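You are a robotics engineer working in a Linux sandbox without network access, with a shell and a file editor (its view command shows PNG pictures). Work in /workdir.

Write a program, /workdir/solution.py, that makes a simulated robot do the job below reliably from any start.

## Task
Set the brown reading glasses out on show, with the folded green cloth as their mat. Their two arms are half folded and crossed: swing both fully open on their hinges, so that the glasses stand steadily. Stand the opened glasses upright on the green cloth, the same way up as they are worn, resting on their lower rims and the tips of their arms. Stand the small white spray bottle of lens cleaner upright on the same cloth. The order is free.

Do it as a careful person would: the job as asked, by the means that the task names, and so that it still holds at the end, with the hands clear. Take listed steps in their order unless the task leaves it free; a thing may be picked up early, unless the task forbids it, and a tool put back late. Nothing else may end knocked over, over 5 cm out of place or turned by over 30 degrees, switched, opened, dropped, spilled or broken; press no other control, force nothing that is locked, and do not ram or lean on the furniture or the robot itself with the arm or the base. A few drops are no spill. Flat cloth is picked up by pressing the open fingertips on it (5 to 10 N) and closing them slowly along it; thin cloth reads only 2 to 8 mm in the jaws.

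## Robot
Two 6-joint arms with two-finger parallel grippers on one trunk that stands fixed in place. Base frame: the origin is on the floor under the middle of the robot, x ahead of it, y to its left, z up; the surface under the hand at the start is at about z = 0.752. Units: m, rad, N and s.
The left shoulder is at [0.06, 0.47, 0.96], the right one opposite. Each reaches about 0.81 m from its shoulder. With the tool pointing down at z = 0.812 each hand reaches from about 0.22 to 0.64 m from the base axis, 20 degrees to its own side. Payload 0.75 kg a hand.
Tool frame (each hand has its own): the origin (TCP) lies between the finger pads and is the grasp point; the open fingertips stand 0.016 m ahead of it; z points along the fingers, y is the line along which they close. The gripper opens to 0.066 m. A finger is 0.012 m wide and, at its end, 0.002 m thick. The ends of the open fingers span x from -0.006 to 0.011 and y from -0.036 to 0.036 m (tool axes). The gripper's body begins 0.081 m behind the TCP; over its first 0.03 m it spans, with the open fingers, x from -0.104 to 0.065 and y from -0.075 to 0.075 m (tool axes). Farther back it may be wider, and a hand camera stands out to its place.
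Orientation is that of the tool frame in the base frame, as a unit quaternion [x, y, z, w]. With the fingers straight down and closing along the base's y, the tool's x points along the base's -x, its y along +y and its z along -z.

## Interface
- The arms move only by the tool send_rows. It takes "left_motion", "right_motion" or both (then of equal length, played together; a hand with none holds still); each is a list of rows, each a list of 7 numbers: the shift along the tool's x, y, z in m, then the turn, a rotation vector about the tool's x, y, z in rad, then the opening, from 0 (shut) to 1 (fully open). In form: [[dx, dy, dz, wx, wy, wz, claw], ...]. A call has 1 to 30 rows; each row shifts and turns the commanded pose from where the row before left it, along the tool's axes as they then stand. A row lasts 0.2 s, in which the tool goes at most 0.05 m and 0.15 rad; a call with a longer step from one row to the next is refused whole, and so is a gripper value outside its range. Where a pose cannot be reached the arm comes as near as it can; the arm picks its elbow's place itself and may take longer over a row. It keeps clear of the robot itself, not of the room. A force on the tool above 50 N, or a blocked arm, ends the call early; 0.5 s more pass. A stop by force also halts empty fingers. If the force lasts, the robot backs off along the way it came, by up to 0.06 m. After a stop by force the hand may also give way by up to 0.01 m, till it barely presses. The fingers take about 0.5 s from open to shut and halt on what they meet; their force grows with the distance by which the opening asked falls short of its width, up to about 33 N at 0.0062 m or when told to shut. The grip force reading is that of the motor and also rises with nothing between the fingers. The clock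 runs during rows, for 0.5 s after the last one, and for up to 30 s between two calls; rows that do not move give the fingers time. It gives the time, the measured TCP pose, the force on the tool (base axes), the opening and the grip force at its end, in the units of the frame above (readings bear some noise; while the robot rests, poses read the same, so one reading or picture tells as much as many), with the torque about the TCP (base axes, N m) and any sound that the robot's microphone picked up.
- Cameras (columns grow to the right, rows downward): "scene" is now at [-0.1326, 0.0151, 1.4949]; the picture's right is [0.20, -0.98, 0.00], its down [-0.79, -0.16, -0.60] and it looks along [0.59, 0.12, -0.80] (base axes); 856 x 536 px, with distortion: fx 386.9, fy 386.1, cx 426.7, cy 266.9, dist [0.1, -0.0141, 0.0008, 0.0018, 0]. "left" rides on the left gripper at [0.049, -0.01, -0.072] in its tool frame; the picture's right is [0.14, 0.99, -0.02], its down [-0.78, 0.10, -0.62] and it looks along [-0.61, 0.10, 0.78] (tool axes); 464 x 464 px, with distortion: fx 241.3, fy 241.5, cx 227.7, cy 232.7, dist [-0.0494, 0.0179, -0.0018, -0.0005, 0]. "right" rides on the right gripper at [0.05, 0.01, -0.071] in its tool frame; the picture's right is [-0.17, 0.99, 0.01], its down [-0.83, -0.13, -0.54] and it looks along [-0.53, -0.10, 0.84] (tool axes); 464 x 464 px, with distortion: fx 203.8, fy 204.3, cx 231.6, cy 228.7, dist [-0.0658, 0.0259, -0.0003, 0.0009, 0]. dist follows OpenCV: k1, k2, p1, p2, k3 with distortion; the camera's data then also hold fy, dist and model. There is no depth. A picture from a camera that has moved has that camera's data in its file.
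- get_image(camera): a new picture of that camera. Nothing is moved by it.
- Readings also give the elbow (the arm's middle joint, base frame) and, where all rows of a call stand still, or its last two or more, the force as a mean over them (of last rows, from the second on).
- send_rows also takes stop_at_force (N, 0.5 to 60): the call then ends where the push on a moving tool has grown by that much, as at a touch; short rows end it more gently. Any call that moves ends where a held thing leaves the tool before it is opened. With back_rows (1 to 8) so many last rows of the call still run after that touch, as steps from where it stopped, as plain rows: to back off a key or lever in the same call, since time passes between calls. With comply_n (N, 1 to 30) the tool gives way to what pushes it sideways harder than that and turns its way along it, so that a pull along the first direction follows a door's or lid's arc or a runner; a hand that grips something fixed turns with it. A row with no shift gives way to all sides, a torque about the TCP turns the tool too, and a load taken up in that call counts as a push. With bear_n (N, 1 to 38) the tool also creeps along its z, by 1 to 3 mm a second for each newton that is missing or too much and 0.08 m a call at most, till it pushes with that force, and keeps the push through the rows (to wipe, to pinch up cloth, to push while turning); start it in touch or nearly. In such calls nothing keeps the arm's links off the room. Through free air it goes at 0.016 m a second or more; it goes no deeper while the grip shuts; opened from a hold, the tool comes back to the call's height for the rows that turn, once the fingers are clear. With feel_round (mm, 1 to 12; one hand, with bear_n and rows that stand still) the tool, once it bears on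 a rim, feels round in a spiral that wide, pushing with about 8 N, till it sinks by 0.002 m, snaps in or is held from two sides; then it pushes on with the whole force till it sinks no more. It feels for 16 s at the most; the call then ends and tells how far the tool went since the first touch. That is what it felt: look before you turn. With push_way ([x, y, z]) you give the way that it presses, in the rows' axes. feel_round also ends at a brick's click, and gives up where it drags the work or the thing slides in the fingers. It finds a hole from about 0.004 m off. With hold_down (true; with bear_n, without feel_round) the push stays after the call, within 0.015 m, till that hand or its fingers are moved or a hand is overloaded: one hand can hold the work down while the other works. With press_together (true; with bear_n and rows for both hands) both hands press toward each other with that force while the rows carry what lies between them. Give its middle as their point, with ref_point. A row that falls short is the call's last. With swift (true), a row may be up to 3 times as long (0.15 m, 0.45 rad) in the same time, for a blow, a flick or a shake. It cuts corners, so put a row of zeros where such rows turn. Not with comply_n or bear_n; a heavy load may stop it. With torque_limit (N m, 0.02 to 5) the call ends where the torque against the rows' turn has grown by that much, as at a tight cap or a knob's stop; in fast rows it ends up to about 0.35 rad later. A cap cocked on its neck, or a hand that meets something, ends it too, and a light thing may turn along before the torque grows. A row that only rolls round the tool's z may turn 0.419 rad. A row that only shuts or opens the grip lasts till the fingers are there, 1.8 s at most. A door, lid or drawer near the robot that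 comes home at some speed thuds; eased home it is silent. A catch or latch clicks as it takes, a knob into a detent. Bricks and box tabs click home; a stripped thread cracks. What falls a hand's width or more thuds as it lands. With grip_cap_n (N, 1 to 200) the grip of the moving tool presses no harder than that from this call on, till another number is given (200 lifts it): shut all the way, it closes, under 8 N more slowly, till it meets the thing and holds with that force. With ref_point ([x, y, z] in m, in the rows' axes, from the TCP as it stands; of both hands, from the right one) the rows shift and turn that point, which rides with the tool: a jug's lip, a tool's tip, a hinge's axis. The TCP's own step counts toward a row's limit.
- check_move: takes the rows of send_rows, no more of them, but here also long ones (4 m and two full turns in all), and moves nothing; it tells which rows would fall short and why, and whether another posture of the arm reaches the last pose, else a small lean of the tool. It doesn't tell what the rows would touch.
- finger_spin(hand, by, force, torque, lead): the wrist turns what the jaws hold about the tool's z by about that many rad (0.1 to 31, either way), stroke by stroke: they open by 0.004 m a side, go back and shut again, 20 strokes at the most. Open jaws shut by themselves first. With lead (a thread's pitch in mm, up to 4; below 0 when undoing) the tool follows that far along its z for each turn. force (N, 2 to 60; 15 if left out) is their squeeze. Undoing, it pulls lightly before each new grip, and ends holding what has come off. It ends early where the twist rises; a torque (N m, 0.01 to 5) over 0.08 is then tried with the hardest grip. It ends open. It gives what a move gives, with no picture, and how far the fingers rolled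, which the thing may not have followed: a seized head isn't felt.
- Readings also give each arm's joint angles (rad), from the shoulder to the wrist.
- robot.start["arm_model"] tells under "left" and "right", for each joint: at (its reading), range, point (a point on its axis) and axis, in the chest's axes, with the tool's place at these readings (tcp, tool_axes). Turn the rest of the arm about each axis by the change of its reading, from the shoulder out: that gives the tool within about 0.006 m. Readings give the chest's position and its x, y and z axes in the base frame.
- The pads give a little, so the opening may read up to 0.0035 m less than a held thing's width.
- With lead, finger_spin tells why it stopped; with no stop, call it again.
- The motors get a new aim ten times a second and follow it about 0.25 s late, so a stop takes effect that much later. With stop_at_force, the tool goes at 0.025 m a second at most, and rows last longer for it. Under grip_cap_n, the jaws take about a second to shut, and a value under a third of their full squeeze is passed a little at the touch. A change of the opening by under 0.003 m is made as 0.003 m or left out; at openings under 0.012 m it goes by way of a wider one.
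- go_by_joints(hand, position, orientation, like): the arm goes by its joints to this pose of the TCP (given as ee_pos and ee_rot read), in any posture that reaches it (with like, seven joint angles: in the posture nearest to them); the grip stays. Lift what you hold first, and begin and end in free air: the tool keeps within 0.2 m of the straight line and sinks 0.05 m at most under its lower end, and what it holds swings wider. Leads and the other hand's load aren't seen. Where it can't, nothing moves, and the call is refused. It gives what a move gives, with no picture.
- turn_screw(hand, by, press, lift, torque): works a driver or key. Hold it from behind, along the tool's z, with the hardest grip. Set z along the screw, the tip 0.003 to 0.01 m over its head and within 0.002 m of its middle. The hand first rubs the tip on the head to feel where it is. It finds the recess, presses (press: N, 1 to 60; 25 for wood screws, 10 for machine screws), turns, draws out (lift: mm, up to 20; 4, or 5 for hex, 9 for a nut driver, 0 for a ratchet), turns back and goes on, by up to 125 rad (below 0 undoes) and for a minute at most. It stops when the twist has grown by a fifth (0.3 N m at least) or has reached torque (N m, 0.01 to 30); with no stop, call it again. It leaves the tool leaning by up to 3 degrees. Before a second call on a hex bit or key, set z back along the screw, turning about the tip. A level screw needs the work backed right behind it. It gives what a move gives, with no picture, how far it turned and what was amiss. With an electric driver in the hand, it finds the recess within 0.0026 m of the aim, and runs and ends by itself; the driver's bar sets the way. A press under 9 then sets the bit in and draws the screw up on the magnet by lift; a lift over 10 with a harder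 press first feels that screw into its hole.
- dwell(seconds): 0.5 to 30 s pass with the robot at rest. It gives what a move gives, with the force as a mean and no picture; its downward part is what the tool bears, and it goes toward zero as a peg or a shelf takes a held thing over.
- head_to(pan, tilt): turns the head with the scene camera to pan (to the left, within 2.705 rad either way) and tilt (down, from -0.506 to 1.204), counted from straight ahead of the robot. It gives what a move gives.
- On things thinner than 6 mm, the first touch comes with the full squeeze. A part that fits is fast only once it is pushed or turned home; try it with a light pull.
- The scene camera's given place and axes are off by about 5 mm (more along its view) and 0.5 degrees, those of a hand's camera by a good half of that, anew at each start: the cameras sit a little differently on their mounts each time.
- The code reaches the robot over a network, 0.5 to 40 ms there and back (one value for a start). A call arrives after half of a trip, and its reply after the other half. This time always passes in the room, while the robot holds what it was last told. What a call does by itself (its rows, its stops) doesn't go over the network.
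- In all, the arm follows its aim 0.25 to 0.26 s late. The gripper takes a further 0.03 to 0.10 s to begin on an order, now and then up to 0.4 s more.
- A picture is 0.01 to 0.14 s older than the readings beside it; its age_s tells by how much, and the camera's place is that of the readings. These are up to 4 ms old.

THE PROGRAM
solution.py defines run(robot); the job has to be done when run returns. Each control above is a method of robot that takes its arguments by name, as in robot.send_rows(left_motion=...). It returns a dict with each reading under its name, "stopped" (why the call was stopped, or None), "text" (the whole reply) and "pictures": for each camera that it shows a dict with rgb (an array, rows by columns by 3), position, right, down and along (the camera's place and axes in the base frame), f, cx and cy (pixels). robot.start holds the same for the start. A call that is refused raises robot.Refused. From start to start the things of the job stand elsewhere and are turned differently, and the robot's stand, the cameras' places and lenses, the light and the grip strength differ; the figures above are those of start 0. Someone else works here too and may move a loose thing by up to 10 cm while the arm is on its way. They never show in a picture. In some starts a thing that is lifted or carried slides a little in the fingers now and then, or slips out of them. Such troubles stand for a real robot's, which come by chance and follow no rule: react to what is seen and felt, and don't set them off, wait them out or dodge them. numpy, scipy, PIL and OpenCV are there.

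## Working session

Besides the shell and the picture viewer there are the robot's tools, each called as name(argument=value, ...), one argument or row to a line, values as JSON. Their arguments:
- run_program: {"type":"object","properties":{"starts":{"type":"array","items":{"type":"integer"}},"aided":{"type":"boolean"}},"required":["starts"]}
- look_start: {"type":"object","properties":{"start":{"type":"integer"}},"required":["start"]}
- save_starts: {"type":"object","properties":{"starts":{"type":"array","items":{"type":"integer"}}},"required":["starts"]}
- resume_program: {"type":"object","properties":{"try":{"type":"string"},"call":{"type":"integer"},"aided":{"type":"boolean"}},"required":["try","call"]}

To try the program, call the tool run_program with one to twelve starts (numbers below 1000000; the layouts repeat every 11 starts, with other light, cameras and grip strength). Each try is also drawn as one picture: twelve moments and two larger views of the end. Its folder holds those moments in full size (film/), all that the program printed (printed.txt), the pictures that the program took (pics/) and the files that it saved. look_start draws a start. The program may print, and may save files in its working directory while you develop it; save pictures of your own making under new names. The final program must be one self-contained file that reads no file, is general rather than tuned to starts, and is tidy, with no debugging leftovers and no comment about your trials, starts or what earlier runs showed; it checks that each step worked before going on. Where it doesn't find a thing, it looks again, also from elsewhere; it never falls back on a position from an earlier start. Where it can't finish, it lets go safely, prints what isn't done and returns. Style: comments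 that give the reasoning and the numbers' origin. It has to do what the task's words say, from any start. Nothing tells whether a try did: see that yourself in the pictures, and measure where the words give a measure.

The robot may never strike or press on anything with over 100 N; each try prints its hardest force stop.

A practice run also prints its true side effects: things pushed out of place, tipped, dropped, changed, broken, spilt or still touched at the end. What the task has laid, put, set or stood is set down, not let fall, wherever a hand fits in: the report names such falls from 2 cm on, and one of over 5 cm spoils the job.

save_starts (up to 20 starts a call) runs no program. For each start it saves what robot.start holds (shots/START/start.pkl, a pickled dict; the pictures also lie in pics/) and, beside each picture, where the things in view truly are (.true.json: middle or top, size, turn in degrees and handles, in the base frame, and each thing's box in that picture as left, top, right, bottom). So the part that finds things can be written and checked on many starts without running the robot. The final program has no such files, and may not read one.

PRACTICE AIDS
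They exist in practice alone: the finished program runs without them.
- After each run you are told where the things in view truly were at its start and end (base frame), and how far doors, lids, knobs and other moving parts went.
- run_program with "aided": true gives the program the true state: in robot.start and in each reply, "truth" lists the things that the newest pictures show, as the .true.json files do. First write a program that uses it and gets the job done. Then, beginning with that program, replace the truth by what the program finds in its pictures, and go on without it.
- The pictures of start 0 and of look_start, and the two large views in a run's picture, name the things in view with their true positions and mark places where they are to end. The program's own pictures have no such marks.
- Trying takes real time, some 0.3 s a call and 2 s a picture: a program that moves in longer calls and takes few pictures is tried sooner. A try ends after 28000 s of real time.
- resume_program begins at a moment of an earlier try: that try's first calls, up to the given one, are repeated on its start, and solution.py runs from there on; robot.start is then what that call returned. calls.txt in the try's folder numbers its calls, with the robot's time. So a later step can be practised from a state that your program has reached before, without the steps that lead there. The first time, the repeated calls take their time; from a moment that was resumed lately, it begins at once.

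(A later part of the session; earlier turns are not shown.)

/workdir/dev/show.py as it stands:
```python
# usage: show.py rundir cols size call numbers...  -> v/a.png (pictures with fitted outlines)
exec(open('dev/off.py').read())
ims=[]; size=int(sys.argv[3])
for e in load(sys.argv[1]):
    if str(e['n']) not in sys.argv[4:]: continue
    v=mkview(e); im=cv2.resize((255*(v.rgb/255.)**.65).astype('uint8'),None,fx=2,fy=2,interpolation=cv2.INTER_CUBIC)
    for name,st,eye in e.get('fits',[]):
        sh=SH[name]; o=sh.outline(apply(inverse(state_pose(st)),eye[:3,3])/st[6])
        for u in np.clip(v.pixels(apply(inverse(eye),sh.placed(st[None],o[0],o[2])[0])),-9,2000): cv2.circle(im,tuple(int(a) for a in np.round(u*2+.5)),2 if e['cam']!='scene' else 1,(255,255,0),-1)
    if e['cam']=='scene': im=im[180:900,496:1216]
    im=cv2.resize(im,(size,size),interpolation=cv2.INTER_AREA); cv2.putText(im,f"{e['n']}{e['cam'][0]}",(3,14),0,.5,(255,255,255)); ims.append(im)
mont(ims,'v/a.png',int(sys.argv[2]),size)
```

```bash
        poses = level_poses(x + dx, y + dy, z, 0 * dx)
        apart = ball_gap(moved_balls(poses, shape.balls(self.belief[shape.name])), self.thing_balls(but=shape))
        best = (np.minimum(self.margin(shape, poses), apart) - 0.1 * np.hypot(dx, dy)).argmax()
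        return level_poses(x + dx[best], y + dy[best], z, yaws), np.zeros(len(yaws))

    def to_cloth(self, shape, hand, hold, start):
        """Cost, chart and goal's index for taking a held thing to above its place on the cloth."""
        goals, costs = self.goals(shape)
        costs = np.where(costs < REGRASP, costs, np.inf)
        plans = []
        for height in (CARRY_HEIGHT, OVER_GLASSES) if shape is BOTTLE else (CARRY_HEIGHT,):
            chart = Chart(self, shape, hand, hold, start, shifted(goals, UP * (height - CLOTH.TOP)), height)
            total = costs + chart.costs[:len(goals)] + (height - CARRY_HEIGHT) / 0.05
            plans.append((total.min(), chart, total.argmin()))
        return min(plans, key=lambda plan: plan[0])

    def to_spare_place(self, shape, hand, yaw):
        """Chart and index of a bare place on the desk, as near as may be to where both hands reach well."""
        chart = Chart(self, shape, hand, self.hold_of(shape, hand), self.pose(shape))
        balls = moved_balls(chart.poses, shape.balls(self.belief[shape.name]))
        off_cloth = -(self.on_cloth(balls[..., :3]) + balls[..., 3]).max(axis=1)
        down = shifted(chart.poses, -UP * CARRY_HEIGHT) @ chart.hold
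        costs = (chart.costs + np.clip((0.02 if shape is GLASSES else 0.09) - off_cloth, 0, None) / 0.005
                 + np.minimum(self.hazard(hand, down, OPEN_GAP[shape], self.thing_balls(but=shape)), 20)
                 + np.linalg.norm((chart.poses[:, :2, 3] - [0.35, 0]) * [1.5, 1], axis=1) / 0.08
                 + abs(np.sin(heading(chart.poses[:, :3, 0].T) - yaw)))
        return chart, costs.argmin()

    # ------------------------------------------------------------ grasps

    def grasps(self, shape, to_open):
        """Families of like holds (tool poses in the thing's axes), each with the holds' costs."""
        size = self.size(shape)
        if shape is GLASSES:
            # Across the bridge. Leaning out of the lenses' plane tips the glasses. Leaning within
            # it is harmless, and makes room for the other hand if an arm is to be opened.
            across = np.arange(-24, 25, 4)
            for along, roll in itertools.product((-46, -36, -18, 0, 18, 36, 46), (0, np.pi)):
                yield (np.array([pose_of(GLASSES.BRIDGE * size, rot_x(a * DEG) @ leaning(0, along * DEG, roll)) for a in across]),
                       ((abs(along) - 38 * to_open) / 38) ** 2 + abs(across / 10) ** 1.5)
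            return
        # Round the upper body, above the centre of mass and below the pump, with the jaws level.
        up = self.pose(shape)[2, :3]
        ways = np.arange(0, 360, 15) * DEG if up[2] > 0.7 else [heading(-up)]
        for lean in (15, 30, 45, 60):
            yield (np.array([pose_of(UP * 0.045 * size + 0.004 * up, leaning(way, lean * DEG)) for way in ways]),
                   np.full(len(ways), ((lean - 30) / 30) ** 2))

    def lifted(self, pose, hold):
        """The pose of a grasped thing once it is raised and turned upright about the fingers."""
        tool, axis = pose @ hold, pose[:3, 2]
        turn = rot_of(unit(np.cross(axis, UP)) * np.arccos(np.clip(axis[2], -1, 1)))
        pose = pose_of(tool[:3, 3], turn @ tool[:3, :3]) @ inverse(hold)
        return shifted(pose, UP * (self.desk + CARRY_HEIGHT - pose[2, 3]))

    def choose_grasp(self, shape, hands, part=None):
        """The hand and hold that serve best for all that follows; `part` is an arm to be opened first."""
        pose, obstacles = self.pose(shape), self.thing_balls(but=shape)
        choices = []
        for hand in hands:
            for holds, costs in self.grasps(shape, part is not None):
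                costs = costs + np.max([self.hazard(hand, poses, OPEN_GAP[shape], obstacles) for poses in (
                    pose @ holds, backed(pose @ holds, 0.07), [self.lifted(pose, hold) @ hold for hold in holds])], axis=0)
                choices.append((costs.min(), hand, holds[costs.argmin()]))
        best, least = None, np.inf
        for cost, hand, hold in sorted(choices, key=lambda choice: choice[0])[:10]:
            start = self.lifted(pose, hold)
            if cost < least:
                cost += min(self.to_cloth(shape, hand, hold, start)[0], REGRASP / 2 if part else REGRASP)
            if cost < least and part:
                cost += min(self.to_push(part, hand, hold, start)[0], 3 * REGRASP)
            if cost < least:
                best, least = (hand, hold), cost
        if best is None:
            raise Setback(f"no hand reaches the {shape.name}")
        return best

    # ------------------------------------------------------------ opening an arm of the glasses

    def push_path(self, part, axes, length, beyond):
        """Poses, in the glasses' axes, of shut fingers that open an arm by pushing at this length from its hinge.

        They are: above the arms, down inside this one, five round the hinge to the stop and
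        `beyond` (m) farther, off the arm again, and above. `axes` may hold many tool orientations."""
        state, side = self.belief["glasses"], GLASSES.SIDES[part]
        size, fold = state[6], max(state[6 + part], 0)
        hinge = (GLASSES.HINGE * [side, 1, 1] - UP * np.interp(length, *GLASSES.ARM[:, ::2].T)) * size
        # Where the fingers' four outer edges cross the level of the TCP, which is that of the arm.
        corners = np.vstack([c[1::2] for c in finger_corners(0.0)]) @ np.swapaxes(axes, -1, -2)
        tips, roots = corners[..., [0, 1, 4, 5], :], corners[..., [2, 3, 6, 7], :]
        section = tips + (roots - tips) * np.clip(tips[..., 2:] / (tips - roots)[..., 2:], 0, 1)

        def inside(angle, distance):
            outward, along = rot_z(side * angle)[:, 0] * side, rot_z(side * angle)[:, 1]
            poses = np.tile(np.eye(4), axes.shape[:-2] + (1, 1))
            poses[..., :3, :3] = axes
            poses[..., :3, 3] = (hinge + along * length * size
                                 - outward * ((section @ outward).max(axis=-1, keepdims=True) + distance))
            return poses

        arc = [inside(fold * (1 - t), -beyond * t) for t in np.linspace(0, 1, 5)]
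        poses = [inside(fold, 0.007), *arc, inside(0, 0.012)]
        return np.stack([backed(poses[0], 0.055), *poses, backed(poses[-1], 0.055)], axis=-3)

    def pushes(self, part, hold):
        """The pushes that keep best clear of the holding hand and the other arm: key poses, lengths and costs."""
        state = self.belief["glasses"]
        axes = np.array([leaning(*angles) for angles in grid_of(range(-195, 16, 15), (30, 38, 45, 52), range(0, 360, 15)) * DEG])
        lengths = np.array([0.5, 0.57, 0.65, 0.74])  # beyond these the arm curves down
        paths = np.concatenate([self.push_path(part, axes, length, 0.004)[:, [0, 1, 4, 6, 8]] for length in lengths])
        lengths, balls = np.repeat(lengths, len(axes)), hand_balls(paths[:, 1:4], 0.0)
        wire = GLASSES.bent(state[None], GLASSES.arm_points(3 - part, np.linspace(0, 1, 16)), np.full(16, 3 - part))
        wire = np.column_stack([wire[0] * state[6], np.zeros(16)])
        costs = (3 * penalty(ball_gap(balls, hand_balls(hold, HELD_GAP[GLASSES])).min(axis=1), 0.035, 0.008)
                 + 2 * penalty(ball_gap(balls[:, :, :FINGER_BALLS], wire).min(axis=1), 0.012, 0.001)
                 + 2 * (1 + paths[:, 0, 2, 2]) + lengths.max() - lengths)  # steep fingers and a long lever
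        best = in_order(costs)[:120]
        return paths[best], lengths[best], costs[best]

    def to_push(self, part, holder, hold, start):
        """Cost, chart and index of where to hold the glasses, and the other hand's axes and length for the push."""
        pusher, chart = OTHER[holder], Chart(self, GLASSES, holder, hold, start)
        paths, lengths, costs = self.pushes(part, hold)
        best = (np.inf, chart, None, None, None)
        between_hands = np.where(abs(chart.poses[:, 1, 3]) < 0.2, chart.costs, np.inf)
        for index in in_order(between_hands) if len(paths) else []:
            if chart.costs[index] + costs[0] > best[0]:
                break
            poses = chart.poses[index] @ paths
            totals = chart.costs[index] + costs + penalty(self.arms.room(pusher, poses).min(axis=1), 0.22, 0.05)
            for i in in_order(totals)[:2]:
                if totals[i] < best[0] and np.ptp(joints_for(pusher, poses[i]), axis=0).max() < 1.2:
                    obstacles = np.vstack([self.thing_balls(but=GLASSES),
                                           arm_balls(holder, chart.poses[index] @ hold, HELD_GAP[GLASSES])[-6:]])
                    total = totals[i] + self.hazard(pusher, poses[i], 0.0, obstacles).max()
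                    if total < best[0]:
                        best = (total, chart, index, paths[i, 0, :3, :3], lengths[i])
        return best
EOF
cat > dev/p6_job.py <<'EOF'


# ---------------------------------------------------------------- finding the things

# Out of the scene camera's way: high, near the own shoulder, fingers down.
PARKED = {"left": np.array([-0.25, -0.35, 1.75, 0, 1.55, 0]), "right": np.array([0.25, -0.35, 1.75, 0, 1.55, 0])}
THINGS = (CLOTH, GLASSES, BOTTLE)
VIEW_DISTANCE = {CLOTH: 0.29, GLASSES: 0.24, BOTTLE: 0.23}  # at which each fills the picture above the fingers


class Lookout:
    """Finds the things with the scene camera, and measures them with the hands' cameras."""

    def __init__(self, arms, planner):
        self.arms, self.belief, self.planner = arms, arms.belief, planner
        self.lost = set(THINGS)

    def travel(self, hand, pose, opening=None):
        self.arms.play(hand, self.planner.swing(hand, pose, max(self.arms.gaps[hand], opening or 0)), opening)

    def park(self, *hands):
        for hand in hands:
            if abs(self.arms.true_joints(hand) - PARKED[hand]).max() > 0.15:
                self.travel(hand, tool_at(hand, PARKED[hand]))

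    def view_of(self, target, distance, hands=HANDS, prefer=None, shun=()):
        """A picture of a point, by whichever of these hands has the best view; None if none has any."""
        if len(hands) > 1:
            hands = sorted(hands, key=lambda hand: np.linalg.norm(target - SHOULDER[hand]))
        for hand in hands:
            if len(hands) > 1:
                self.park(OTHER[hand])
            cost, pose = self.planner.viewpoint(hand, target, distance, prefer, shun)
            if np.isfinite(cost):
                self.travel(hand, pose, FULL_GAP)
                return self.arms.picture(hand)
        return None

    def middle(self, shape):
        return apply(self.planner.pose(shape), shape.MIDDLE * self.planner.size(shape))

    def see(self, shape, view, share=0.25):
        """Fit a thing where it is expected, and learn from it if at least this share of it is in plain sight."""
        fit = self.belief.match(shape, view)
        if not (fit.is_plain(share) and fit.surprise < 5.5):
            return None
        self.belief.accept(shape, view, fit)
        return fit

    def look(self, shape, hands=HANDS, prefer=None):
        """Measure a thing from close by, from another side if the first picture does not show it."""
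        tried = []
        for _ in range(2):
            view = self.view_of(self.middle(shape), VIEW_DISTANCE[shape], hands, prefer, tried)
            if view is None:
                break
            if shape is CLOTH and shape in self.lost:
                self.turn_cloth(view)
            fit = self.see(shape, view, 0.5)
            if fit and all(fit.share_seen(part) > 0.4 for part in (GLASSES.SIDES if shape is GLASSES else ())):
                return view
            tried.append(self.belief.eye(view)[:3, 3])
        self.lose(shape)

    def lose(self, shape):
        self.lost.add(shape)
        raise Setback(f"the {shape.name}: not where expected")

    def turn_cloth(self, view):
        """From afar the cloth's four sides look alike; settle which is which."""
        index, merits = self.belief.at["cloth"][3], []
        self.belief.loosen("cloth", [0.002, 0.002, 0, 1.5 * DEG, 0, 0, 0.01])
        for _ in range(4):
            merits.append(self.belief.match(CLOTH, view).support())
            self.belief.x[index] += np.pi / 2
        self.belief.x[index] += np.pi / 2 * np.argmax(merits)

    def footing(self, shape, place):
        """Height over the desk mat, its uncertainty and that of the tilt, for a thing that rests at a place."""
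        if shape is not CLOTH and "cloth" in self.belief and self.planner.on_cloth(place) > -0.06:
            return CLOTH.TOP / 2, CLOTH.TOP / 2, 4 * DEG
        return (-0.0017 if shape is CLOTH else -0.0005), 0.001, 0.5 * DEG  # the bare wood is 2 mm under the mat

    def search(self, shape, view, around=None):
        """Fits of a thing anywhere on the desk, or near a point; the best first."""
        belief, eye = self.belief, self.belief.eye(view)
        step = SEARCH_STEP * (0.4 if shape is BOTTLE else 1)  # the bottle is narrow
        places = np.mgrid[0.2:0.85:step, -0.8:0.8:step, 0:1].reshape(3, -1).T + UP * self.planner.desk
        height, give, tilt = 0.0, 0.001, 0.01
        if around is not None:
            height, give, tilt = *self.footing(shape, around)[:2], 0.06
            places = places[np.linalg.norm(places[:, :2] - around[:2], axis=1) < 0.15]
        like, sizes = np.r_[np.zeros(6), shape.EXTRA], shape.SIZES
        sigma = np.r_[0.008, 0.008, give, 0.1, tilt, tilt, np.array(shape.EXTRA_SIGMA) / 2]
        matcher = Matcher(shape, view, eye, np.linalg.norm(places.mean(axis=0) - eye[:3, 3]))
        fits = []
        if shape.name in belief:
            like[6:], sizes = belief[shape.name][6:], [self.planner.size(shape)]
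            sigma[6:] = np.maximum(sigma[6:] / 2, belief.sigma(shape.name)[6:])
            for yaw in np.arange(0, 360, 15) * DEG if shape is BOTTLE else ():  # it may have fallen over
                lying = like + [0, 0, 0, yaw, 0, np.pi / 2, 0]
                fits += matcher.search(places + UP * (height + BOTTLE.RADIUS * like[6]), lying, sizes, 1, sigma, 2)
        fits += matcher.search(places + UP * height, like, sizes, shape.YAWS, sigma, 24)
        return sorted(fits, key=lambda fit: -fit.merit())

    def adopt(self, shape, view, fit):
        """Believe a thing to rest where a search has found it."""
        belief, name = self.belief, shape.name
        if name not in belief:
            belief.reset(name, np.r_[fit.state[:6], shape.EXTRA], np.r_[np.ones(6), shape.EXTRA_SIGMA])
            # Desk and things are scaled together, the things by some percent more.
            belief.learn_zero(lambda x: x[belief.at[name][6]] / shape.EXTRA[0] - x[belief.at["desk"]] / 0.754,
                              [0.07 if shape is GLASSES else 0.03])
        belief.reset(name, fit.state[:6], [0.1, 0.1, 0.1, 0.3, 0.3, 0.3], slice(6))
        height, give, tilt = self.footing(shape, fit.state[:3])
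        lying = fit.state[5] > 1
        resting = [height + lying * BOTTLE.RADIUS * fit.state[6], 0, lying * np.pi / 2]
        belief.learn_zero(lambda x: x[belief.at[name][[2, 4, 5]]] - resting - [x[belief.at["desk"][0]], 0, 0],
                          [give, tilt, tilt])
        belief.accept(shape, view, fit)

    def scene_fits(self, shape, pan):
        """A scene picture, and the best fits in it at three different places."""
        self.park(*HANDS)
        self.arms.turn_head(pan, 0.87)  # this tilt centres the desk
        view, fits = self.arms.picture("scene"), []
        for fit in self.search(shape, view):
            if fit.merit() > 0.4 and all(np.linalg.norm(fit.state[:2] - other.state[:2]) > 0.025 for other in fits):
                fits.append(fit)
        return view, fits[:3]

    def leads(self, shape):
        """Pictures and fits that may show a lost thing, the likeliest first."""
        def from_close(places):
            for place in places:
                place = np.r_[place[:2], self.planner.desk]
                view = self.view_of(place, 0.3)
                for fit in self.search(shape, view, place)[:1] if view else ():
                    if fit.is_plain(0.4):
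                        yield view, fit

        if shape.name in self.belief:
            yield from from_close([self.middle(shape)])
        for pan in (0.0, 0.4):
            view, fits = self.scene_fits(shape, pan)
            yield from ((view, fit) for fit in fits)
        yield from from_close([fit.state for fit in fits] + list(grid_of((0.33, 0.53), (0.1, 0.3, 0.5, -0.1, -0.3))))

    def find(self, shape):
        """Follow the leads until a close look bears one out."""
        for view, fit in self.leads(shape):
            before = self.belief.copy()
            self.adopt(shape, view, fit)
            try:
                self.look(shape)
            except Setback:
                self.belief.restore(before)
                continue
            self.lost.discard(shape)
            if shape is not CLOTH:
                self.planner.found_at.setdefault(shape, self.middle(shape)[:2])
            return True
        return False


# ---------------------------------------------------------------- the job

FULLY_OPEN = 2.5 * DEG  # a fold is measured to about 0.7 degrees
GRIP_FORCE = 15  # N: holds the bridge against a push on an arm, and does not crush frame or bottle
# What a held thing may have slid and turned in the fingers between two looks, and what at the worst.
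CREEP = np.array([0.002, 0.002, 0.002, 0.04, 0.05, 0.05])
SLIDE = np.array([0.006, 0.006, 0.008, 0.12, 0.2, 0.2])


class Job:
    def __init__(self, robot):
        self.arms = Arms(robot)
        self.belief = self.arms.belief
        self.planner = Planner(self.arms)
        self.lookout = Lookout(self.arms, self.planner)
        self.spare_yaws = itertools.cycle(np.array([90, 45, 135, 0]) * DEG)  # another each time, lest a dead end repeat

    # ------------------------------------------------------------ how things stand

    def folded_arms(self, limit):
        """The arms that are not yet open. The less folded one lies on top of the other, so it comes first."""
        folds = self.belief["glasses"][7:]
        return [int(i) + 1 for i in np.argsort(folds) if folds[i] > limit]

    def stands_on_cloth(self, shape):
        pose = self.planner.pose(shape)
        return (shape.name not in self.belief.holder and pose[2, 2] > np.cos(8 * DEG)
                and self.planner.margin(shape, pose) > 0)

    def undone(self):
        if self.lookout.lost:
            return [f"the {shape.name} could not be found" for shape in THINGS if shape in self.lookout.lost]
        checks = ((not self.folded_arms(2 * FULLY_OPEN), "the glasses are not fully open"),
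                  (self.stands_on_cloth(GLASSES), "the glasses do not stand on the cloth"),
                  (self.stands_on_cloth(BOTTLE), "the bottle does not stand on the cloth"))
        return [words for done, words in checks if not done]

    def check_hold(self, shape, hand):
        """See how the thing sits in the fingers; the picture, or None if it is not there."""
        view = self.arms.picture(hand)
        for change in (CREEP, SLIDE):
            self.belief.loosen(shape.name, change)
            if abs(self.arms.gaps[hand] - HELD_GAP[shape]) < 0.014 and self.lookout.see(shape, view, 0.2):
                return view
        return None

    def must_hold(self, shape, hand):
        return self.check_hold(shape, hand) or self.lookout.lose(shape)

    # ------------------------------------------------------------ picking up and setting down

    def pick_up(self, shape, part=None):
        arms, planner, lookout = self.arms, self.planner, self.lookout
        hand, hold = planner.choose_grasp(shape, HANDS, part)
        lookout.park(OTHER[hand])
        lookout.look(shape, [hand], prefer=planner.pose(shape) @ hold)
        # Each look on the way in sharpens the aim, and shows whether someone has moved the thing.
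        lookout.travel(hand, backed(planner.pose(shape) @ hold, 0.06 if shape is GLASSES else 0.095), FULL_GAP)
        lookout.see(shape, arms.picture(hand)) or lookout.lose(shape)
        arms.straight(hand, backed(planner.pose(shape) @ hold, 0.045), opening=OPEN_GAP[shape])
        arms.straight(hand, planner.pose(shape) @ hold, 0.012, within=0.0015)
        lookout.see(shape, arms.picture(hand)) or lookout.lose(shape)
        arms.grip(hand, np.r_[np.linspace(OPEN_GAP[shape], HELD_GAP[shape] + 0.006, 4), 0, 0, 0, 0], grip_cap_n=GRIP_FORCE)
        self.belief.hand_over(shape.name, arms, hand)
        self.belief.loosen(shape.name, SLIDE / 2)  # the pads square it up
        arms.straight(hand, shifted(arms.true_tool(hand), UP * 0.025), 0.01)
        self.must_hold(shape, hand)
        hold = planner.hold_of(shape, hand)
        if planner.pose(shape)[2, 2] < 0.7:
            arms.straight(hand, planner.lifted(planner.pose(shape), hold) @ hold)
        return hand

    def release(self, shape, hand):
        self.belief.hand_over(shape.name, self.arms, None)
        self.belief.loosen(shape.name, [0.003, 0.003, 0.005, 0.04, 0.05, 0.05])
        self.arms.grip(hand, np.minimum(self.arms.gaps[hand] + np.array([0.004, 0.008, 0.012, 0.02, 0.03]), FULL_GAP))

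    def withdraw(self, hand):
        """Back a low hand out along its fingers."""
        tool = self.arms.true_tool(hand)
        if tool[2, 3] < self.planner.desk + 0.13:
            way = np.array(line(tool, backed(tool, 0.09), 0.015))
            self.arms.follow(hand, way[np.minimum.accumulate(self.arms.room(hand, way)) > -0.15])

    def put_down(self, shape, hand, goal):
        hold = self.planner.hold_of(shape, hand)
        self.arms.straight(hand, shifted(goal, UP * 0.012) @ hold, 0.008, within=0.0015)
        self.arms.straight(hand, goal @ hold, 0.004)
        self.release(shape, hand)
        self.withdraw(hand)
        self.lookout.see(CLOTH, self.lookout.look(shape, [hand]), 0.4)

    def set_aside(self, shape, hand):
        """Set a held thing on the bare desk, where it can be taken with a better hold or by the other hand."""
        self.lookout.park(OTHER[hand])
        chart, index = self.planner.to_spare_place(shape, hand, next(self.spare_yaws))
        self.arms.follow(hand, chart.way_to(index))
        self.must_hold(shape, hand)
        self.put_down(shape, hand, shifted(self.planner.lifted(chart.poses[index], chart.hold), -UP * (CARRY_HEIGHT + 0.002)))

    def stand_on_cloth(self, shape, hand):
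        planner, lookout = self.planner, self.lookout
        lookout.park(OTHER[hand])
        cost, chart, index = planner.to_cloth(shape, hand, planner.hold_of(shape, hand), planner.pose(shape))
        if not np.isfinite(cost):
            self.set_aside(shape, hand)
            return
        self.arms.follow(hand, chart.way_to(index))
        lookout.see(CLOTH, self.must_hold(shape, hand))
        self.put_down(shape, hand, planner.goals(shape)[0][index])

    # ------------------------------------------------------------ opening the glasses

    def open_arm(self, part, holder, beyond):
        """Swing an arm of the held glasses open with the other hand's shut fingers; False if there is no way to."""
        arms, planner, lookout, pusher = self.arms, self.planner, self.lookout, OTHER[holder]
        cost, chart, index, axes, length = planner.to_push(part, holder, planner.hold_of(GLASSES, holder), planner.pose(GLASSES))
        if not np.isfinite(cost):
            return False

        def path():
            return planner.pose(GLASSES) @ planner.push_path(part, axes, length, beyond)

        way = chart.way_to(index)
        if ball_gap(arm_balls(holder, way, 0.0), planner.arm_now(pusher)).min() < 0.025:
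            lookout.park(pusher)
        arms.follow(holder, way)
        self.must_hold(GLASSES, holder)
        lookout.look(GLASSES, [pusher], prefer=path()[0])
        lookout.travel(pusher, path()[0], 0.0)
        self.belief.loosen("glasses", CREEP / 2)
        lookout.see(GLASSES, arms.picture(pusher)) or lookout.lose(GLASSES)
        _, inside, *arc, off, above = path()
        arms.straight(pusher, backed(inside, 0.03), within=0.003)
        arms.straight(pusher, inside, 0.01)
        arms.follow(pusher, [pose for a, b in zip([inside] + arc, arc) for pose in line(a, b, 0.006)])
        arms.straight(pusher, arc[-1], within=0.0015)
        arms.follow(pusher, line(arc[-1], off, 0.006) + line(off, above))
        # The arm may now stand anywhere between its old fold and the stop.
        fold = self.belief["glasses"][6 + part]
        self.belief.reset("glasses", fold / 4, fold / 3 + 3 * DEG, 6 + part)
        self.belief.loosen("glasses", np.r_[CREEP, 0, 0.04, 0.04])
        lookout.look(GLASSES, [pusher])
        return True

    def set_out_glasses(self):
        folded = self.folded_arms(FULLY_OPEN)
        holder = self.pick_up(GLASSES, folded[0] if folded else None)
        for part in folded:
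            # Past the stop, the pads and the soft wrist give way; push farther only if that was not enough.
            for beyond in (0.003, 0.006):
                if part in self.folded_arms(FULLY_OPEN) and not self.open_arm(part, holder, beyond):
                    break
            if part in self.folded_arms(2 * FULLY_OPEN):
                self.set_aside(GLASSES, holder)
                return
        self.stand_on_cloth(GLASSES, holder)

    # ------------------------------------------------------------ the whole

    def free_hands(self):
        """After a setback: get both hands empty and clear, without letting anything fall."""
        holders = {self.belief.holder[s.name][0]: s for s in THINGS if s.name in self.belief.holder}
        for hand in HANDS:
            if hand not in holders:
                self.withdraw(hand)
        for hand, shape in holders.items():
            if self.check_hold(shape, hand):
                self.lookout.lost.discard(shape)
                self.set_aside(shape, hand)
            else:
                self.lookout.lost.add(shape)
                self.let_go(shape, hand)

    def let_go(self, shape, hand):
        """Open a hand, first lowering it if anything may still be between its fingers."""
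        if self.arms.gaps[hand] > 0.001:
            drop = self.planner.pose(shape)[2, 3] - self.planner.desk - CLOTH.TOP
            self.arms.straight(hand, shifted(self.arms.true_tool(hand), -UP * max(drop, 0)), 0.006)
        self.release(shape, hand)
        self.withdraw(hand)

    def next_step(self):
        """Do the next thing that is not done; True when nothing is left that can be done."""
        for shape in THINGS:
            if shape in self.lookout.lost and not self.lookout.find(shape):
                return True
        if self.folded_arms(2 * FULLY_OPEN) or not self.stands_on_cloth(GLASSES):
            # The glasses need the whole cloth; the bottle then goes between their arms.
            if self.planner.on_cloth(self.lookout.middle(BOTTLE)) > -0.04:
                self.set_aside(BOTTLE, self.pick_up(BOTTLE))
            else:
                self.set_out_glasses()
        elif not self.stands_on_cloth(BOTTLE):
            self.stand_on_cloth(BOTTLE, self.pick_up(BOTTLE))
        else:
            self.belief.loosen("glasses", np.r_[CREEP, 0, 0.05, 0.05])
            view = self.lookout.look(GLASSES)
            for shape in (CLOTH, BOTTLE):
                self.lookout.see(shape, view, 0.4) or self.lookout.look(shape)
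            return not self.undone()
        return False

    def run(self):
        upset = False
        for _ in range(24):
            try:
                if upset:
                    self.free_hands()
                upset = False
                if self.next_step():
                    break
            except Setback as setback:
                print("Setback:", setback)
                upset = True
        try:
            for shape in THINGS:
                if shape.name in self.belief.holder:
                    self.let_go(shape, self.belief.holder[shape.name][0])
            self.free_hands()
            self.lookout.park(*HANDS)
        except Setback as setback:
            print("The hands could not be parked:", setback)
        print("Not done: " + "; ".join(self.undone()) if self.undone() else "Done.")


def run(robot):
    Job(robot).run()
EOF
rm dev/p5_job.py
python3 - <<'EOF'
import re
def sub(f,a,b):
    s=open(f).read(); assert a in s,(f,a); open(f,'w').write(s.replace(a,b))
sub('dev/build.sh','dev/p5_job.py','dev/p5_plan.py dev/p6_job.py')
sub('dev/off.py',"'p5_job'","'p5_plan','p6_job'")
sub('dev/off.py',"J.belief=J.arms.belief=belief_of(e)","J.belief.restore(belief_of(e))")
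sub('dev/p1_kin.py',"from scipy.spatial.transform","from scipy.sparse import csr_matrix\nfrom scipy.sparse.csgraph import dijkstra\nfrom scipy.spatial import cKDTree\nfrom scipy.spatial.transform")
sub('dev/p1_kin.py',"import itertools","import copy\nimport itertools")
f='dev/p3_see.py'
sub(f,'''    """SIZES and YAWS set the grid of a search; EXTRA is the usual size (and folds) of the thing."""''','''    """SIZES and YAWS set the grid of a search; EXTRA is the usual size (and folds) of the thing.

    FEET are the discs (x, y, z, radius) on which it is to stand in the end."""''')
sub(f,"    SIDES = {1: 1, 2: -1}\n","""    MIDDLE = np.array([0.0, 0.1, 0.15])
    FEET = np.array([[0.27, -0.365, 0, 0], [-0.27, -0.365, 0, 0], [0.472, 0.69, 0, 0], [-0.472, 0.69, 0, 0]])
    SIDES = {1: 1, 2: -1}
""")
sub(f,"    RADIUS, HEIGHT = 0.016, 0.11\n","    RADIUS, HEIGHT = 0.016, 0.11\n    MIDDLE, FEET = UP * 0.05, np.array([[0, 0, 0, RADIUS]])\n")
sub(f,"    TOP = 0.012\n","    TOP, MIDDLE = 0.012, UP * 0.01\n")
sub(f,'''    def merit(self):''','''    def is_plain(self, share):
        """Whether this share of the outline is in sight, with evidence on each of its parts that is."""
        return (self.share_seen() > share and self.support() > 0.42 and self.likeness > 0.4
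                and all(self.support(part) > 0.25 for part in set(self.parts) if self.seen[self.parts == part].sum() > 17))

    def merit(self):''')
sub(f,"""            seen = clear[self.view.cells(pixels)] > 0
""","""            # What is right in front of the lens is too broad for the evidence maps.
            away = np.linalg.norm(self.shape.placed(state[None], outline[0], outline[2])[0] - self.eye[:3, 3], axis=1)
            seen = (clear[self.view.cells(pixels)] > 0) & (away > self.shape.NEAREST)
""")
sub(f,'''in the end."""
''','''in the end."""
    NEAREST = 0.02
''')
sub(f,"    SIDES = {1: 1, 2: -1}\n","    SIDES = {1: 1, 2: -1}\n    NEAREST = 0.06\n")
sub(f,"def search(self, places, like, sizes, yaws, sigma):","def search(self, places, like, sizes, yaws, sigma, count):")
sub(f,'yaws; the fits, best first."""','yaws, and fit the best `count` of them."""')
sub(f,"states[..., 3] = heading(","states[..., 3] += heading(")
sub(f,"len(fits) < 24:","len(fits) < count:")
sub(f,"((len(outline[0]) // 13, 20000), (2, 1500))","((max(len(outline[0]) // 13, 1), 800 * count), (2, 60 * count))")
sub(f,"        return sorted(fits, key=lambda fit: -fit.merit())\n","        return fits\n")
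sub(f,"""    def sigma(self, name):""","""    def copy(self):
        return copy.deepcopy(self)

    def restore(self, earlier):
        vars(self).update(vars(earlier.copy()))

    def sigma(self, name):""")
sub('dev/p4_arms.py',"""    def send(self""","""    def turn_head(self, pan, tilt):
        self.read(self.robot.head_to(pan=pan, tilt=tilt))

    def send(self""")
s=open('dev/tail.py').read()
a=s.index("_wrap(Job,'search'"); b=s.index("def run(robot)")
s=s[:a]+'''_wrap(Lookout,'search',lambda s,a,r: print(f'   #{_spy.n} search',a[0].name,a[1].camera,[f'{f.merit():.2f}/{f.support():.2f}@'+_f(f.state[:2],2)+'L'*int(f.state[5]>1) for f in r[:3]]))
_wrap(Planner,'to_push',lambda s,a,r: print('   push',a[1],f'{r[0]:.2f}',*([] if r[2] is None else [_f(r[1].poses[r[2]][:3,3],2),round(heading(r[1].poses[r[2]][:3,0])/DEG),'z',_f(r[3][:,2],2),'x',_f(r[3][:,0],2),r[4]])))
_wrap(Planner,'to_cloth',lambda s,a,r: print('   cloth',a[1],f'{r[0]:.2f}',_f(a[2][:3,2],2),f'h{r[1].poses[-2][2,3]-s.desk:.3f}'))
_wrap(Planner,'choose_grasp',lambda s,a,r: print('   grasp',r[0],'z',_f(r[1][:3,2],2),'x',_f(r[1][:3,0],2)))
for _n in ('pick_up','open_arm','stand_on_cloth','put_down','free_hands','set_aside','let_go'): _wrap(Job,_n)
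_wrap(Lookout,'find')
'''+s[b:]
s=s.replace("def _f(v,n=1)","""import builtins as _b
_trace=None
def print(*a,**k):
    global _trace
    if 'file' in k: return _b.print(*a,**k)
    if _trace is None: _trace=open('trace.txt','w')
    _b.print(*a,file=_trace,flush=True); t=str(a[0])
    if not t.startswith((' ','#')) or '!!' in t: _b.print(*([f'@{_spy.n}'] if t.startswith('Setb') else []),*a)
def _f(v,n=1)""")
s=s.replace("_job.desk","_job.planner.desk")
open('dev/tail.py','w').write(s)
EOF
dev/build.sh
```

```text
(no output)
```

run_program(
  starts=[9],
  aided=true,
)

```text
start 9: the program ran to its end; ended at 272 s after 147 calls; force stops 0; side effects: none; picture: runs/008_start9/film.png
truly, at the start (base frame, m): reading glasses left temple middle [0.471, -0.064, 0.762], turned to 33.8 degrees (shut 84.0, open 0.0); reading glasses right temple middle [0.498, -0.052, 0.762], turned to 41.3 degrees (shut 88.0, open 0.0); reading glasses middle [0.475, 0.01, 0.762], turned -169.0 degrees; folded cleaning cloth middle [0.285, 0.186, 0.748]; spray bottle middle [0.487, 0.153, 0.782], turned -88.0 degrees; spray cap middle [0.487, 0.153, 0.838], turned -88.0 degrees; spray pump middle [0.487, 0.153, 0.79], turned -88.0 degrees; grey sunglasses middle [0.617, 0.253, 0.757], turned -95.0 degrees; blue glasses case middle [0.61, 0.254, 0.75], turned -94.0 degrees; blue glasses case lid middle [0.663, 0.251, 0.788], turned to 100.0 degrees (shut 0.0, open 100.0); cleaner lid middle [0.543, -0.379, 0.832], turned to -0.0 degrees (shut 0.0, open 98.0); lens brush middle [0.593, -0.203, 0.747], turned -72.0 degrees; cleaner start button middle [0.486, -0.444, 0.823], slid to -0.0 (shut 0.0, open 0.002); ultrasonic cleaner middle [0.532, -0.38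, 0.781], turned -86.0 degrees
truly, at the end (base frame, m): reading glasses left temple middle [0.343, 0.227, 0.774], turned to -0.0 degrees (shut 84.0, open 0.0); reading glasses right temple middle [0.222, 0.181, 0.775], turned to -0.0 degrees (shut 88.0, open 0.0); reading glasses middle [0.314, 0.122, 0.774], turned 21.0 degrees; folded cleaning cloth middle [0.285, 0.186, 0.748]; spray bottle middle [0.288, 0.185, 0.794], turned -128.0 degrees; cleaner start button middle [0.486, -0.444, 0.823], slid to -0.0 (shut 0.0, open 0.002); spray button middle [0.287, 0.185, 0.853], slid to -0.0 (shut 0.0, open 0.004); spray cap middle [0.287, 0.185, 0.85], turned -128.0 degrees; cleaner lid middle [0.543, -0.379, 0.832], turned to -0.0 degrees (shut 0.0, open 98.0); spray pump middle [0.288, 0.185, 0.802], turned -128.0 degrees; refill cap middle [0.481, -0.63, 0.837], turned -74.0 degrees; ultrasonic cleaner middle [0.532, -0.38, 0.781], turned -86.0 degrees; keyboard middle [0.727, -0.435, 1.027], turned -84.0 degrees; refill bottle middle [0.481, -0.63, 0.791], turned -74.0 degrees
truly, parts that move: reading glasses left temple turns from 84 (shut) to 0 (open) degrees: 33.8 at the start, -0 to 33.9 on the way, -0 at the end; reading glasses right temple turns from 88 (shut) to 0 (open) degrees: 41.3 at the start, -0 to 42.9 on the way, -0 at the end; blue glasses case lid turns from 0 (shut) to 100 (open) degrees: 100 at the start, 100 to 100 on the way, 100 at the end; cleaner lid turns from 0 (shut) to 98 (open) degrees: -0 at the start, -0 to -0 on the way, -0 at the end; cleaner start button slides from 0 (shut) to 2 (open) mm: -0 at the start, -0 to -0 on the way, -0 at the end; thumb stick turns from 0 (shut) to 20 (open) degrees: 0 at the start, 0 to 0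 on the way, 0 at the end; grey sunglasses right temple turns from 88 (shut) to 0 (open) degrees: 88.5 at the start, 88.5 to 88.5 on the way, 88.5 at the end; grey sunglasses left temple turns from 84 (shut) to 0 (open) degrees: 83.5 at the start, 83.5 to 83.5 on the way, 83.5 at the end
@31 Setback: the glasses: not where expected
@61 Setback: the glasses: not where expected
Done.
cpu 38 desk 0.7426 [0.3 -0.5 0.7 -0.7 -0.5 0.0] [0.7 0.1 -0.6 -0.7 -0.2 -2.5]
```

View /workdir/runs/008_start9/film.png

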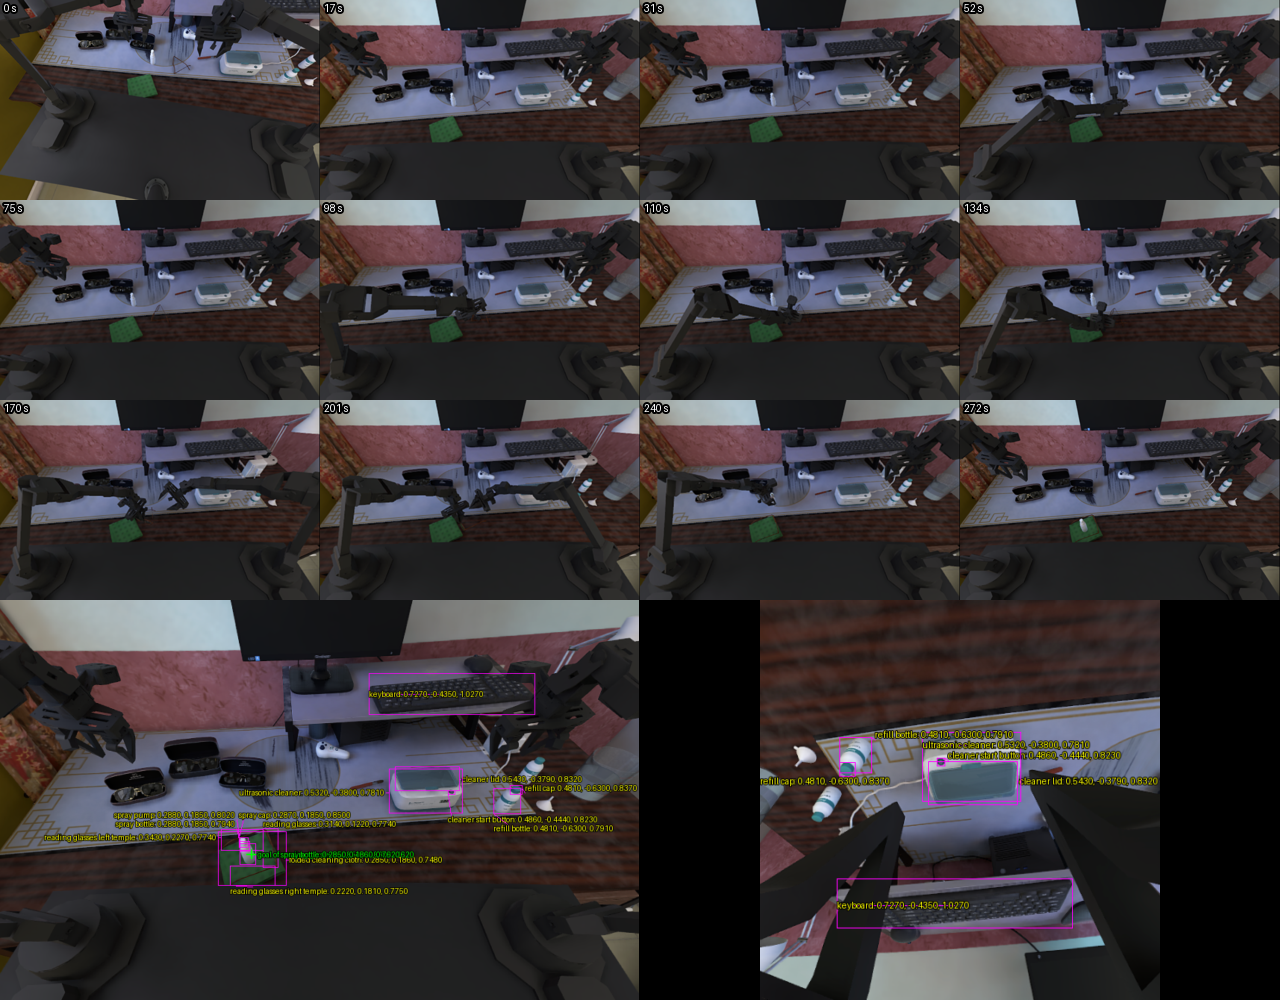

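```bash
cd /workdir && grep -v '^      ok' runs/008_start9/trace.txt | sed 's/ gaps.*//' | cut -c1-130 | head -48; echo ...; tail -24 runs/008_start9/trace.txt | cut -c1-150
```

```text
#0 t=0 find cloth
   #4 search cloth scene ['0.80/0.70@[0.27 0.19]', '0.80/0.70@[0.27 0.19]', '0.79/0.70@[0.27 0.19]']
   #6 l:cloth sup 0.70 seen 1.00 sur 1.6 L1.00 [0.70]
   #6 l:cloth sup 0.49 seen 1.00 sur 2.3 L1.00 [0.49]
   #6 l:cloth sup 0.54 seen 1.00 sur 3.3 L1.00 [0.54]
   #6 l:cloth sup 0.56 seen 1.00 sur 2.3 L1.00 [0.56]
   #6 l:cloth sup 0.70 seen 1.00 sur 1.6 L1.00 [0.70]
#6 t=14 find glasses
   #9 search glasses scene ['0.83/0.48@[0.47 -0.03]', '0.70/0.41@[0.50 -0.01]', '0.56/0.32@[0.84 0.04]']
   #11 r:glasses sup 0.76 seen 1.00 sur 1.8 L1.00 [0.73 0.77 0.71]
#11 t=26 find bottle
   #14 search bottle scene ['0.99/0.80@[0.48 0.15]', '0.99/0.79@[0.48 0.15]', '0.98/0.79@[0.48 0.15]']
   #16 l:bottle sup 0.77 seen 1.00 sur 0.9 L1.00 [0.65 0.81 0.73]
#16 t=36 pick_up glasses 1
   cloth left 1.09 [-0.59 0.00 -0.81] h0.035
   push left 3.67 [0.42 -0.03 0.78] 150 z [0.56 -0.56 -0.62] x [-0.60 0.24 -0.76] 0.5
   cloth left 0.48 [-0.59 0.00 -0.81] h0.035
   push left 3.67 [0.42 -0.03 0.78] 150 z [0.56 -0.56 -0.62] x [-0.60 0.24 -0.76] 0.5
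   cloth right 2.67 [-0.59 0.00 -0.81] h0.035
   push right 4.04 [0.30 -0.03 0.78] -45 z [0.56 -0.56 -0.62] x [-0.60 0.24 -0.76] 0.5
   cloth right 2.40 [-0.59 0.00 -0.81] h0.035
   push right 3.82 [0.33 0.03 0.78] -75 z [0.56 -0.56 -0.62] x [-0.60 0.24 -0.76] 0.5
   cloth left 0.62 [-0.72 0.00 -0.69] h0.035
   push left 3.25 [0.36 -0.03 0.78] 165 z [0.56 -0.56 -0.62] x [-0.60 0.24 -0.76] 0.5
   cloth right 2.44 [-0.72 0.00 -0.69] h0.035
   push right 3.55 [0.30 0.18 0.78] -60 z [0.56 -0.56 -0.62] x [-0.60 0.24 -0.76] 0.5
   cloth left 0.48 [-0.31 0.00 -0.95] h0.035
   push left 5.23 [0.45 0.03 0.78] 180 z [0.00 -0.79 -0.62] x [-0.50 -0.53 0.68] 0.5
   cloth right inf [-0.31 -0.07 -0.95] h0.035
   push right inf
   cloth left 1.45 [-0.72 0.00 -0.69] h0.035
   push left 3.07 [0.39 -0.03 0.78] 165 z [0.50 -0.50 -0.71] x [-0.50 0.50 -0.71] 0.5
   cloth right 2.67 [-0.72 0.00 -0.69] h0.035
   push right 3.40 [0.33 -0.09 0.78] 0 z [0.68 -0.39 -0.62] x [-0.53 0.31 -0.79] 0.5
   grasp left z [-0.72 0.00 -0.69] x [0.69 0.00 -0.72]
   #18 l:glasses sup 0.67 seen 1.00 sur 1.9 L1.00 [0.56 0.72 0.74]
   #20 l:glasses sup 0.57 seen 1.00 sur 1.2 L1.00 [0.39 0.66 0.77]
   #26 l:glasses sup 0.46 seen 0.52 sur 0.9 L1.00 [0.42 0.18 0.68]
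   #29 l:glasses sup 0.51 seen 0.38 sur 3.6 L1.00 [0.40 0.50 0.45]
#29 t=59 open_arm 1 left
   push left 1.44 [0.39 -0.03 0.78] 165 z [0.44 -0.44 -0.79] x [0.56 -0.56 0.62] 0.5
   #31 l:glasses sup 0.44 seen 0.37 sur 0.3 L1.00 [0.49 0.54 0.21]
   #31 l:glasses sup 0.33 seen 0.48 sur 1.8 L1.00 [0.48 0.47 0.00]
Setback: the glasses: not where expected
#31 t=62 free_hands
   #32 l:glasses sup 0.34 seen 0.47 sur 1.7 L1.00 [0.51 0.45 0.00]
   #32 l:glasses sup 0.28 seen 0.67 sur 2.4 L1.00 [0.20 0.45 0.20]
#32 t=62 let_go glasses left
...
   #131 l:bottle sup 0.74 seen 1.00 sur 0.9 L0.94 [0.67 0.73 0.73] gaps [66.0 65.8]
      ok [486 154 742 -166 0 0 101] err [-1.2 1.5 2.0 0.0 0.1 0.3 1.5]
   #134 l:bottle sup 0.83 seen 0.64 sur 0.2 L0.75 [0.75 0.81 0.75] gaps [30.6 65.8]
      ok [481 157 756 -167 -1 -0 102] err [-1.8 1.9 1.1 0.0 -0.8 -1.3 1.5]
#134 t=245 stand_on_cloth bottle left
   cloth left 0.47 [-0.12 0.48 -0.87] h0.035
   #136 l:bottle sup 0.79 seen 0.54 sur 0.4 L0.65 [0.66 0.77 0.73] gaps [30.6 65.8]
      ok [295 185 783 151 1 -1 102] err [0.5 1.3 3.3 0.0 1.1 -1.8 1.5]
   #136 l:cloth sup 0.29 seen 0.59 sur 1.0 L1.00 [0.29] gaps [30.6 65.8]
#136 t=251 put_down bottle left
   #142 l:bottle sup 0.82 seen 1.00 sur 1.1 L1.00 [0.79 0.76 0.82] gaps [66.0 65.8]
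      ok [288 186 756 152 2 1 102] err [0.4 1.5 4.4 0.0 2.4 -1.1 1.6]
   #142 l:cloth sup 0.53 seen 0.93 sur 0.6 L1.00 [0.53] gaps [66.0 65.8]
      ok [284 187 741 -153 0 -0 101] err [-1.1 1.1 2.8 0.5 0.4 -0.5 0.5]
   #144 l:glasses sup 0.40 seen 0.97 sur 1.5 L1.00 [0.19 0.73 0.44] gaps [66.0 65.8]
   #146 l:glasses sup 0.53 seen 1.00 sur 0.6 L1.00 [0.45 0.77 0.36] gaps [66.0 65.8]
      ok [296 168 762 20 0 1 133 1 1] err [-1.2 3.3 9.5 -0.4 0.0 0.5 0.2 1.1 1.2] fold [-0.0 -0.0]
   #146 l:cloth sup 0.48 seen 0.91 sur 1.7 L1.00 [0.48] gaps [66.0 65.8]
      ok [284 187 741 -153 0 -0 101] err [-1.1 1.2 2.8 0.4 0.3 -0.5 0.5]
   #146 l:bottle sup 0.79 seen 1.00 sur 1.4 L0.90 [0.78 0.68 0.82] gaps [66.0 65.8]
      ok [289 185 755 153 2 0 102] err [1.2 0.2 3.2 0.0 2.1 -1.8 2.0]
#146 t=266 free_hands
Done.
cpu 38 desk 0.7426 [0.3 -0.5 0.7 -0.7 -0.5 0.0] [0.7 0.1 -0.6 -0.7 -0.2 -2.5]
```

```bash
cd /workdir && python3 dev/show.py runs/008_start9 4 390 26 29 31 61 134 136 144 146; grep -n 'let_go\|find\|pick_up\|set_aside\|search\|open_arm' runs/008_start9/trace.txt | tail -n +9 | cut -c1-150
```

```text
58:#32 t=62 let_go glasses left
59:#35 t=68 find glasses
60:   #39 search glasses right ['0.86/0.56@[0.38 -0.04]', '0.86/0.56@[0.38 -0.04]', '0.54/0.36@[0.42 0.05]']
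64:#41 t=82 pick_up glasses 1
94:#55 t=111 open_arm 1 left
104:#62 t=122 set_aside glasses left
112:#72 t=140 pick_up glasses 1
142:#82 t=160 open_arm 1 left
152:#98 t=187 open_arm 2 left
172:#124 t=232 pick_up bottle
```

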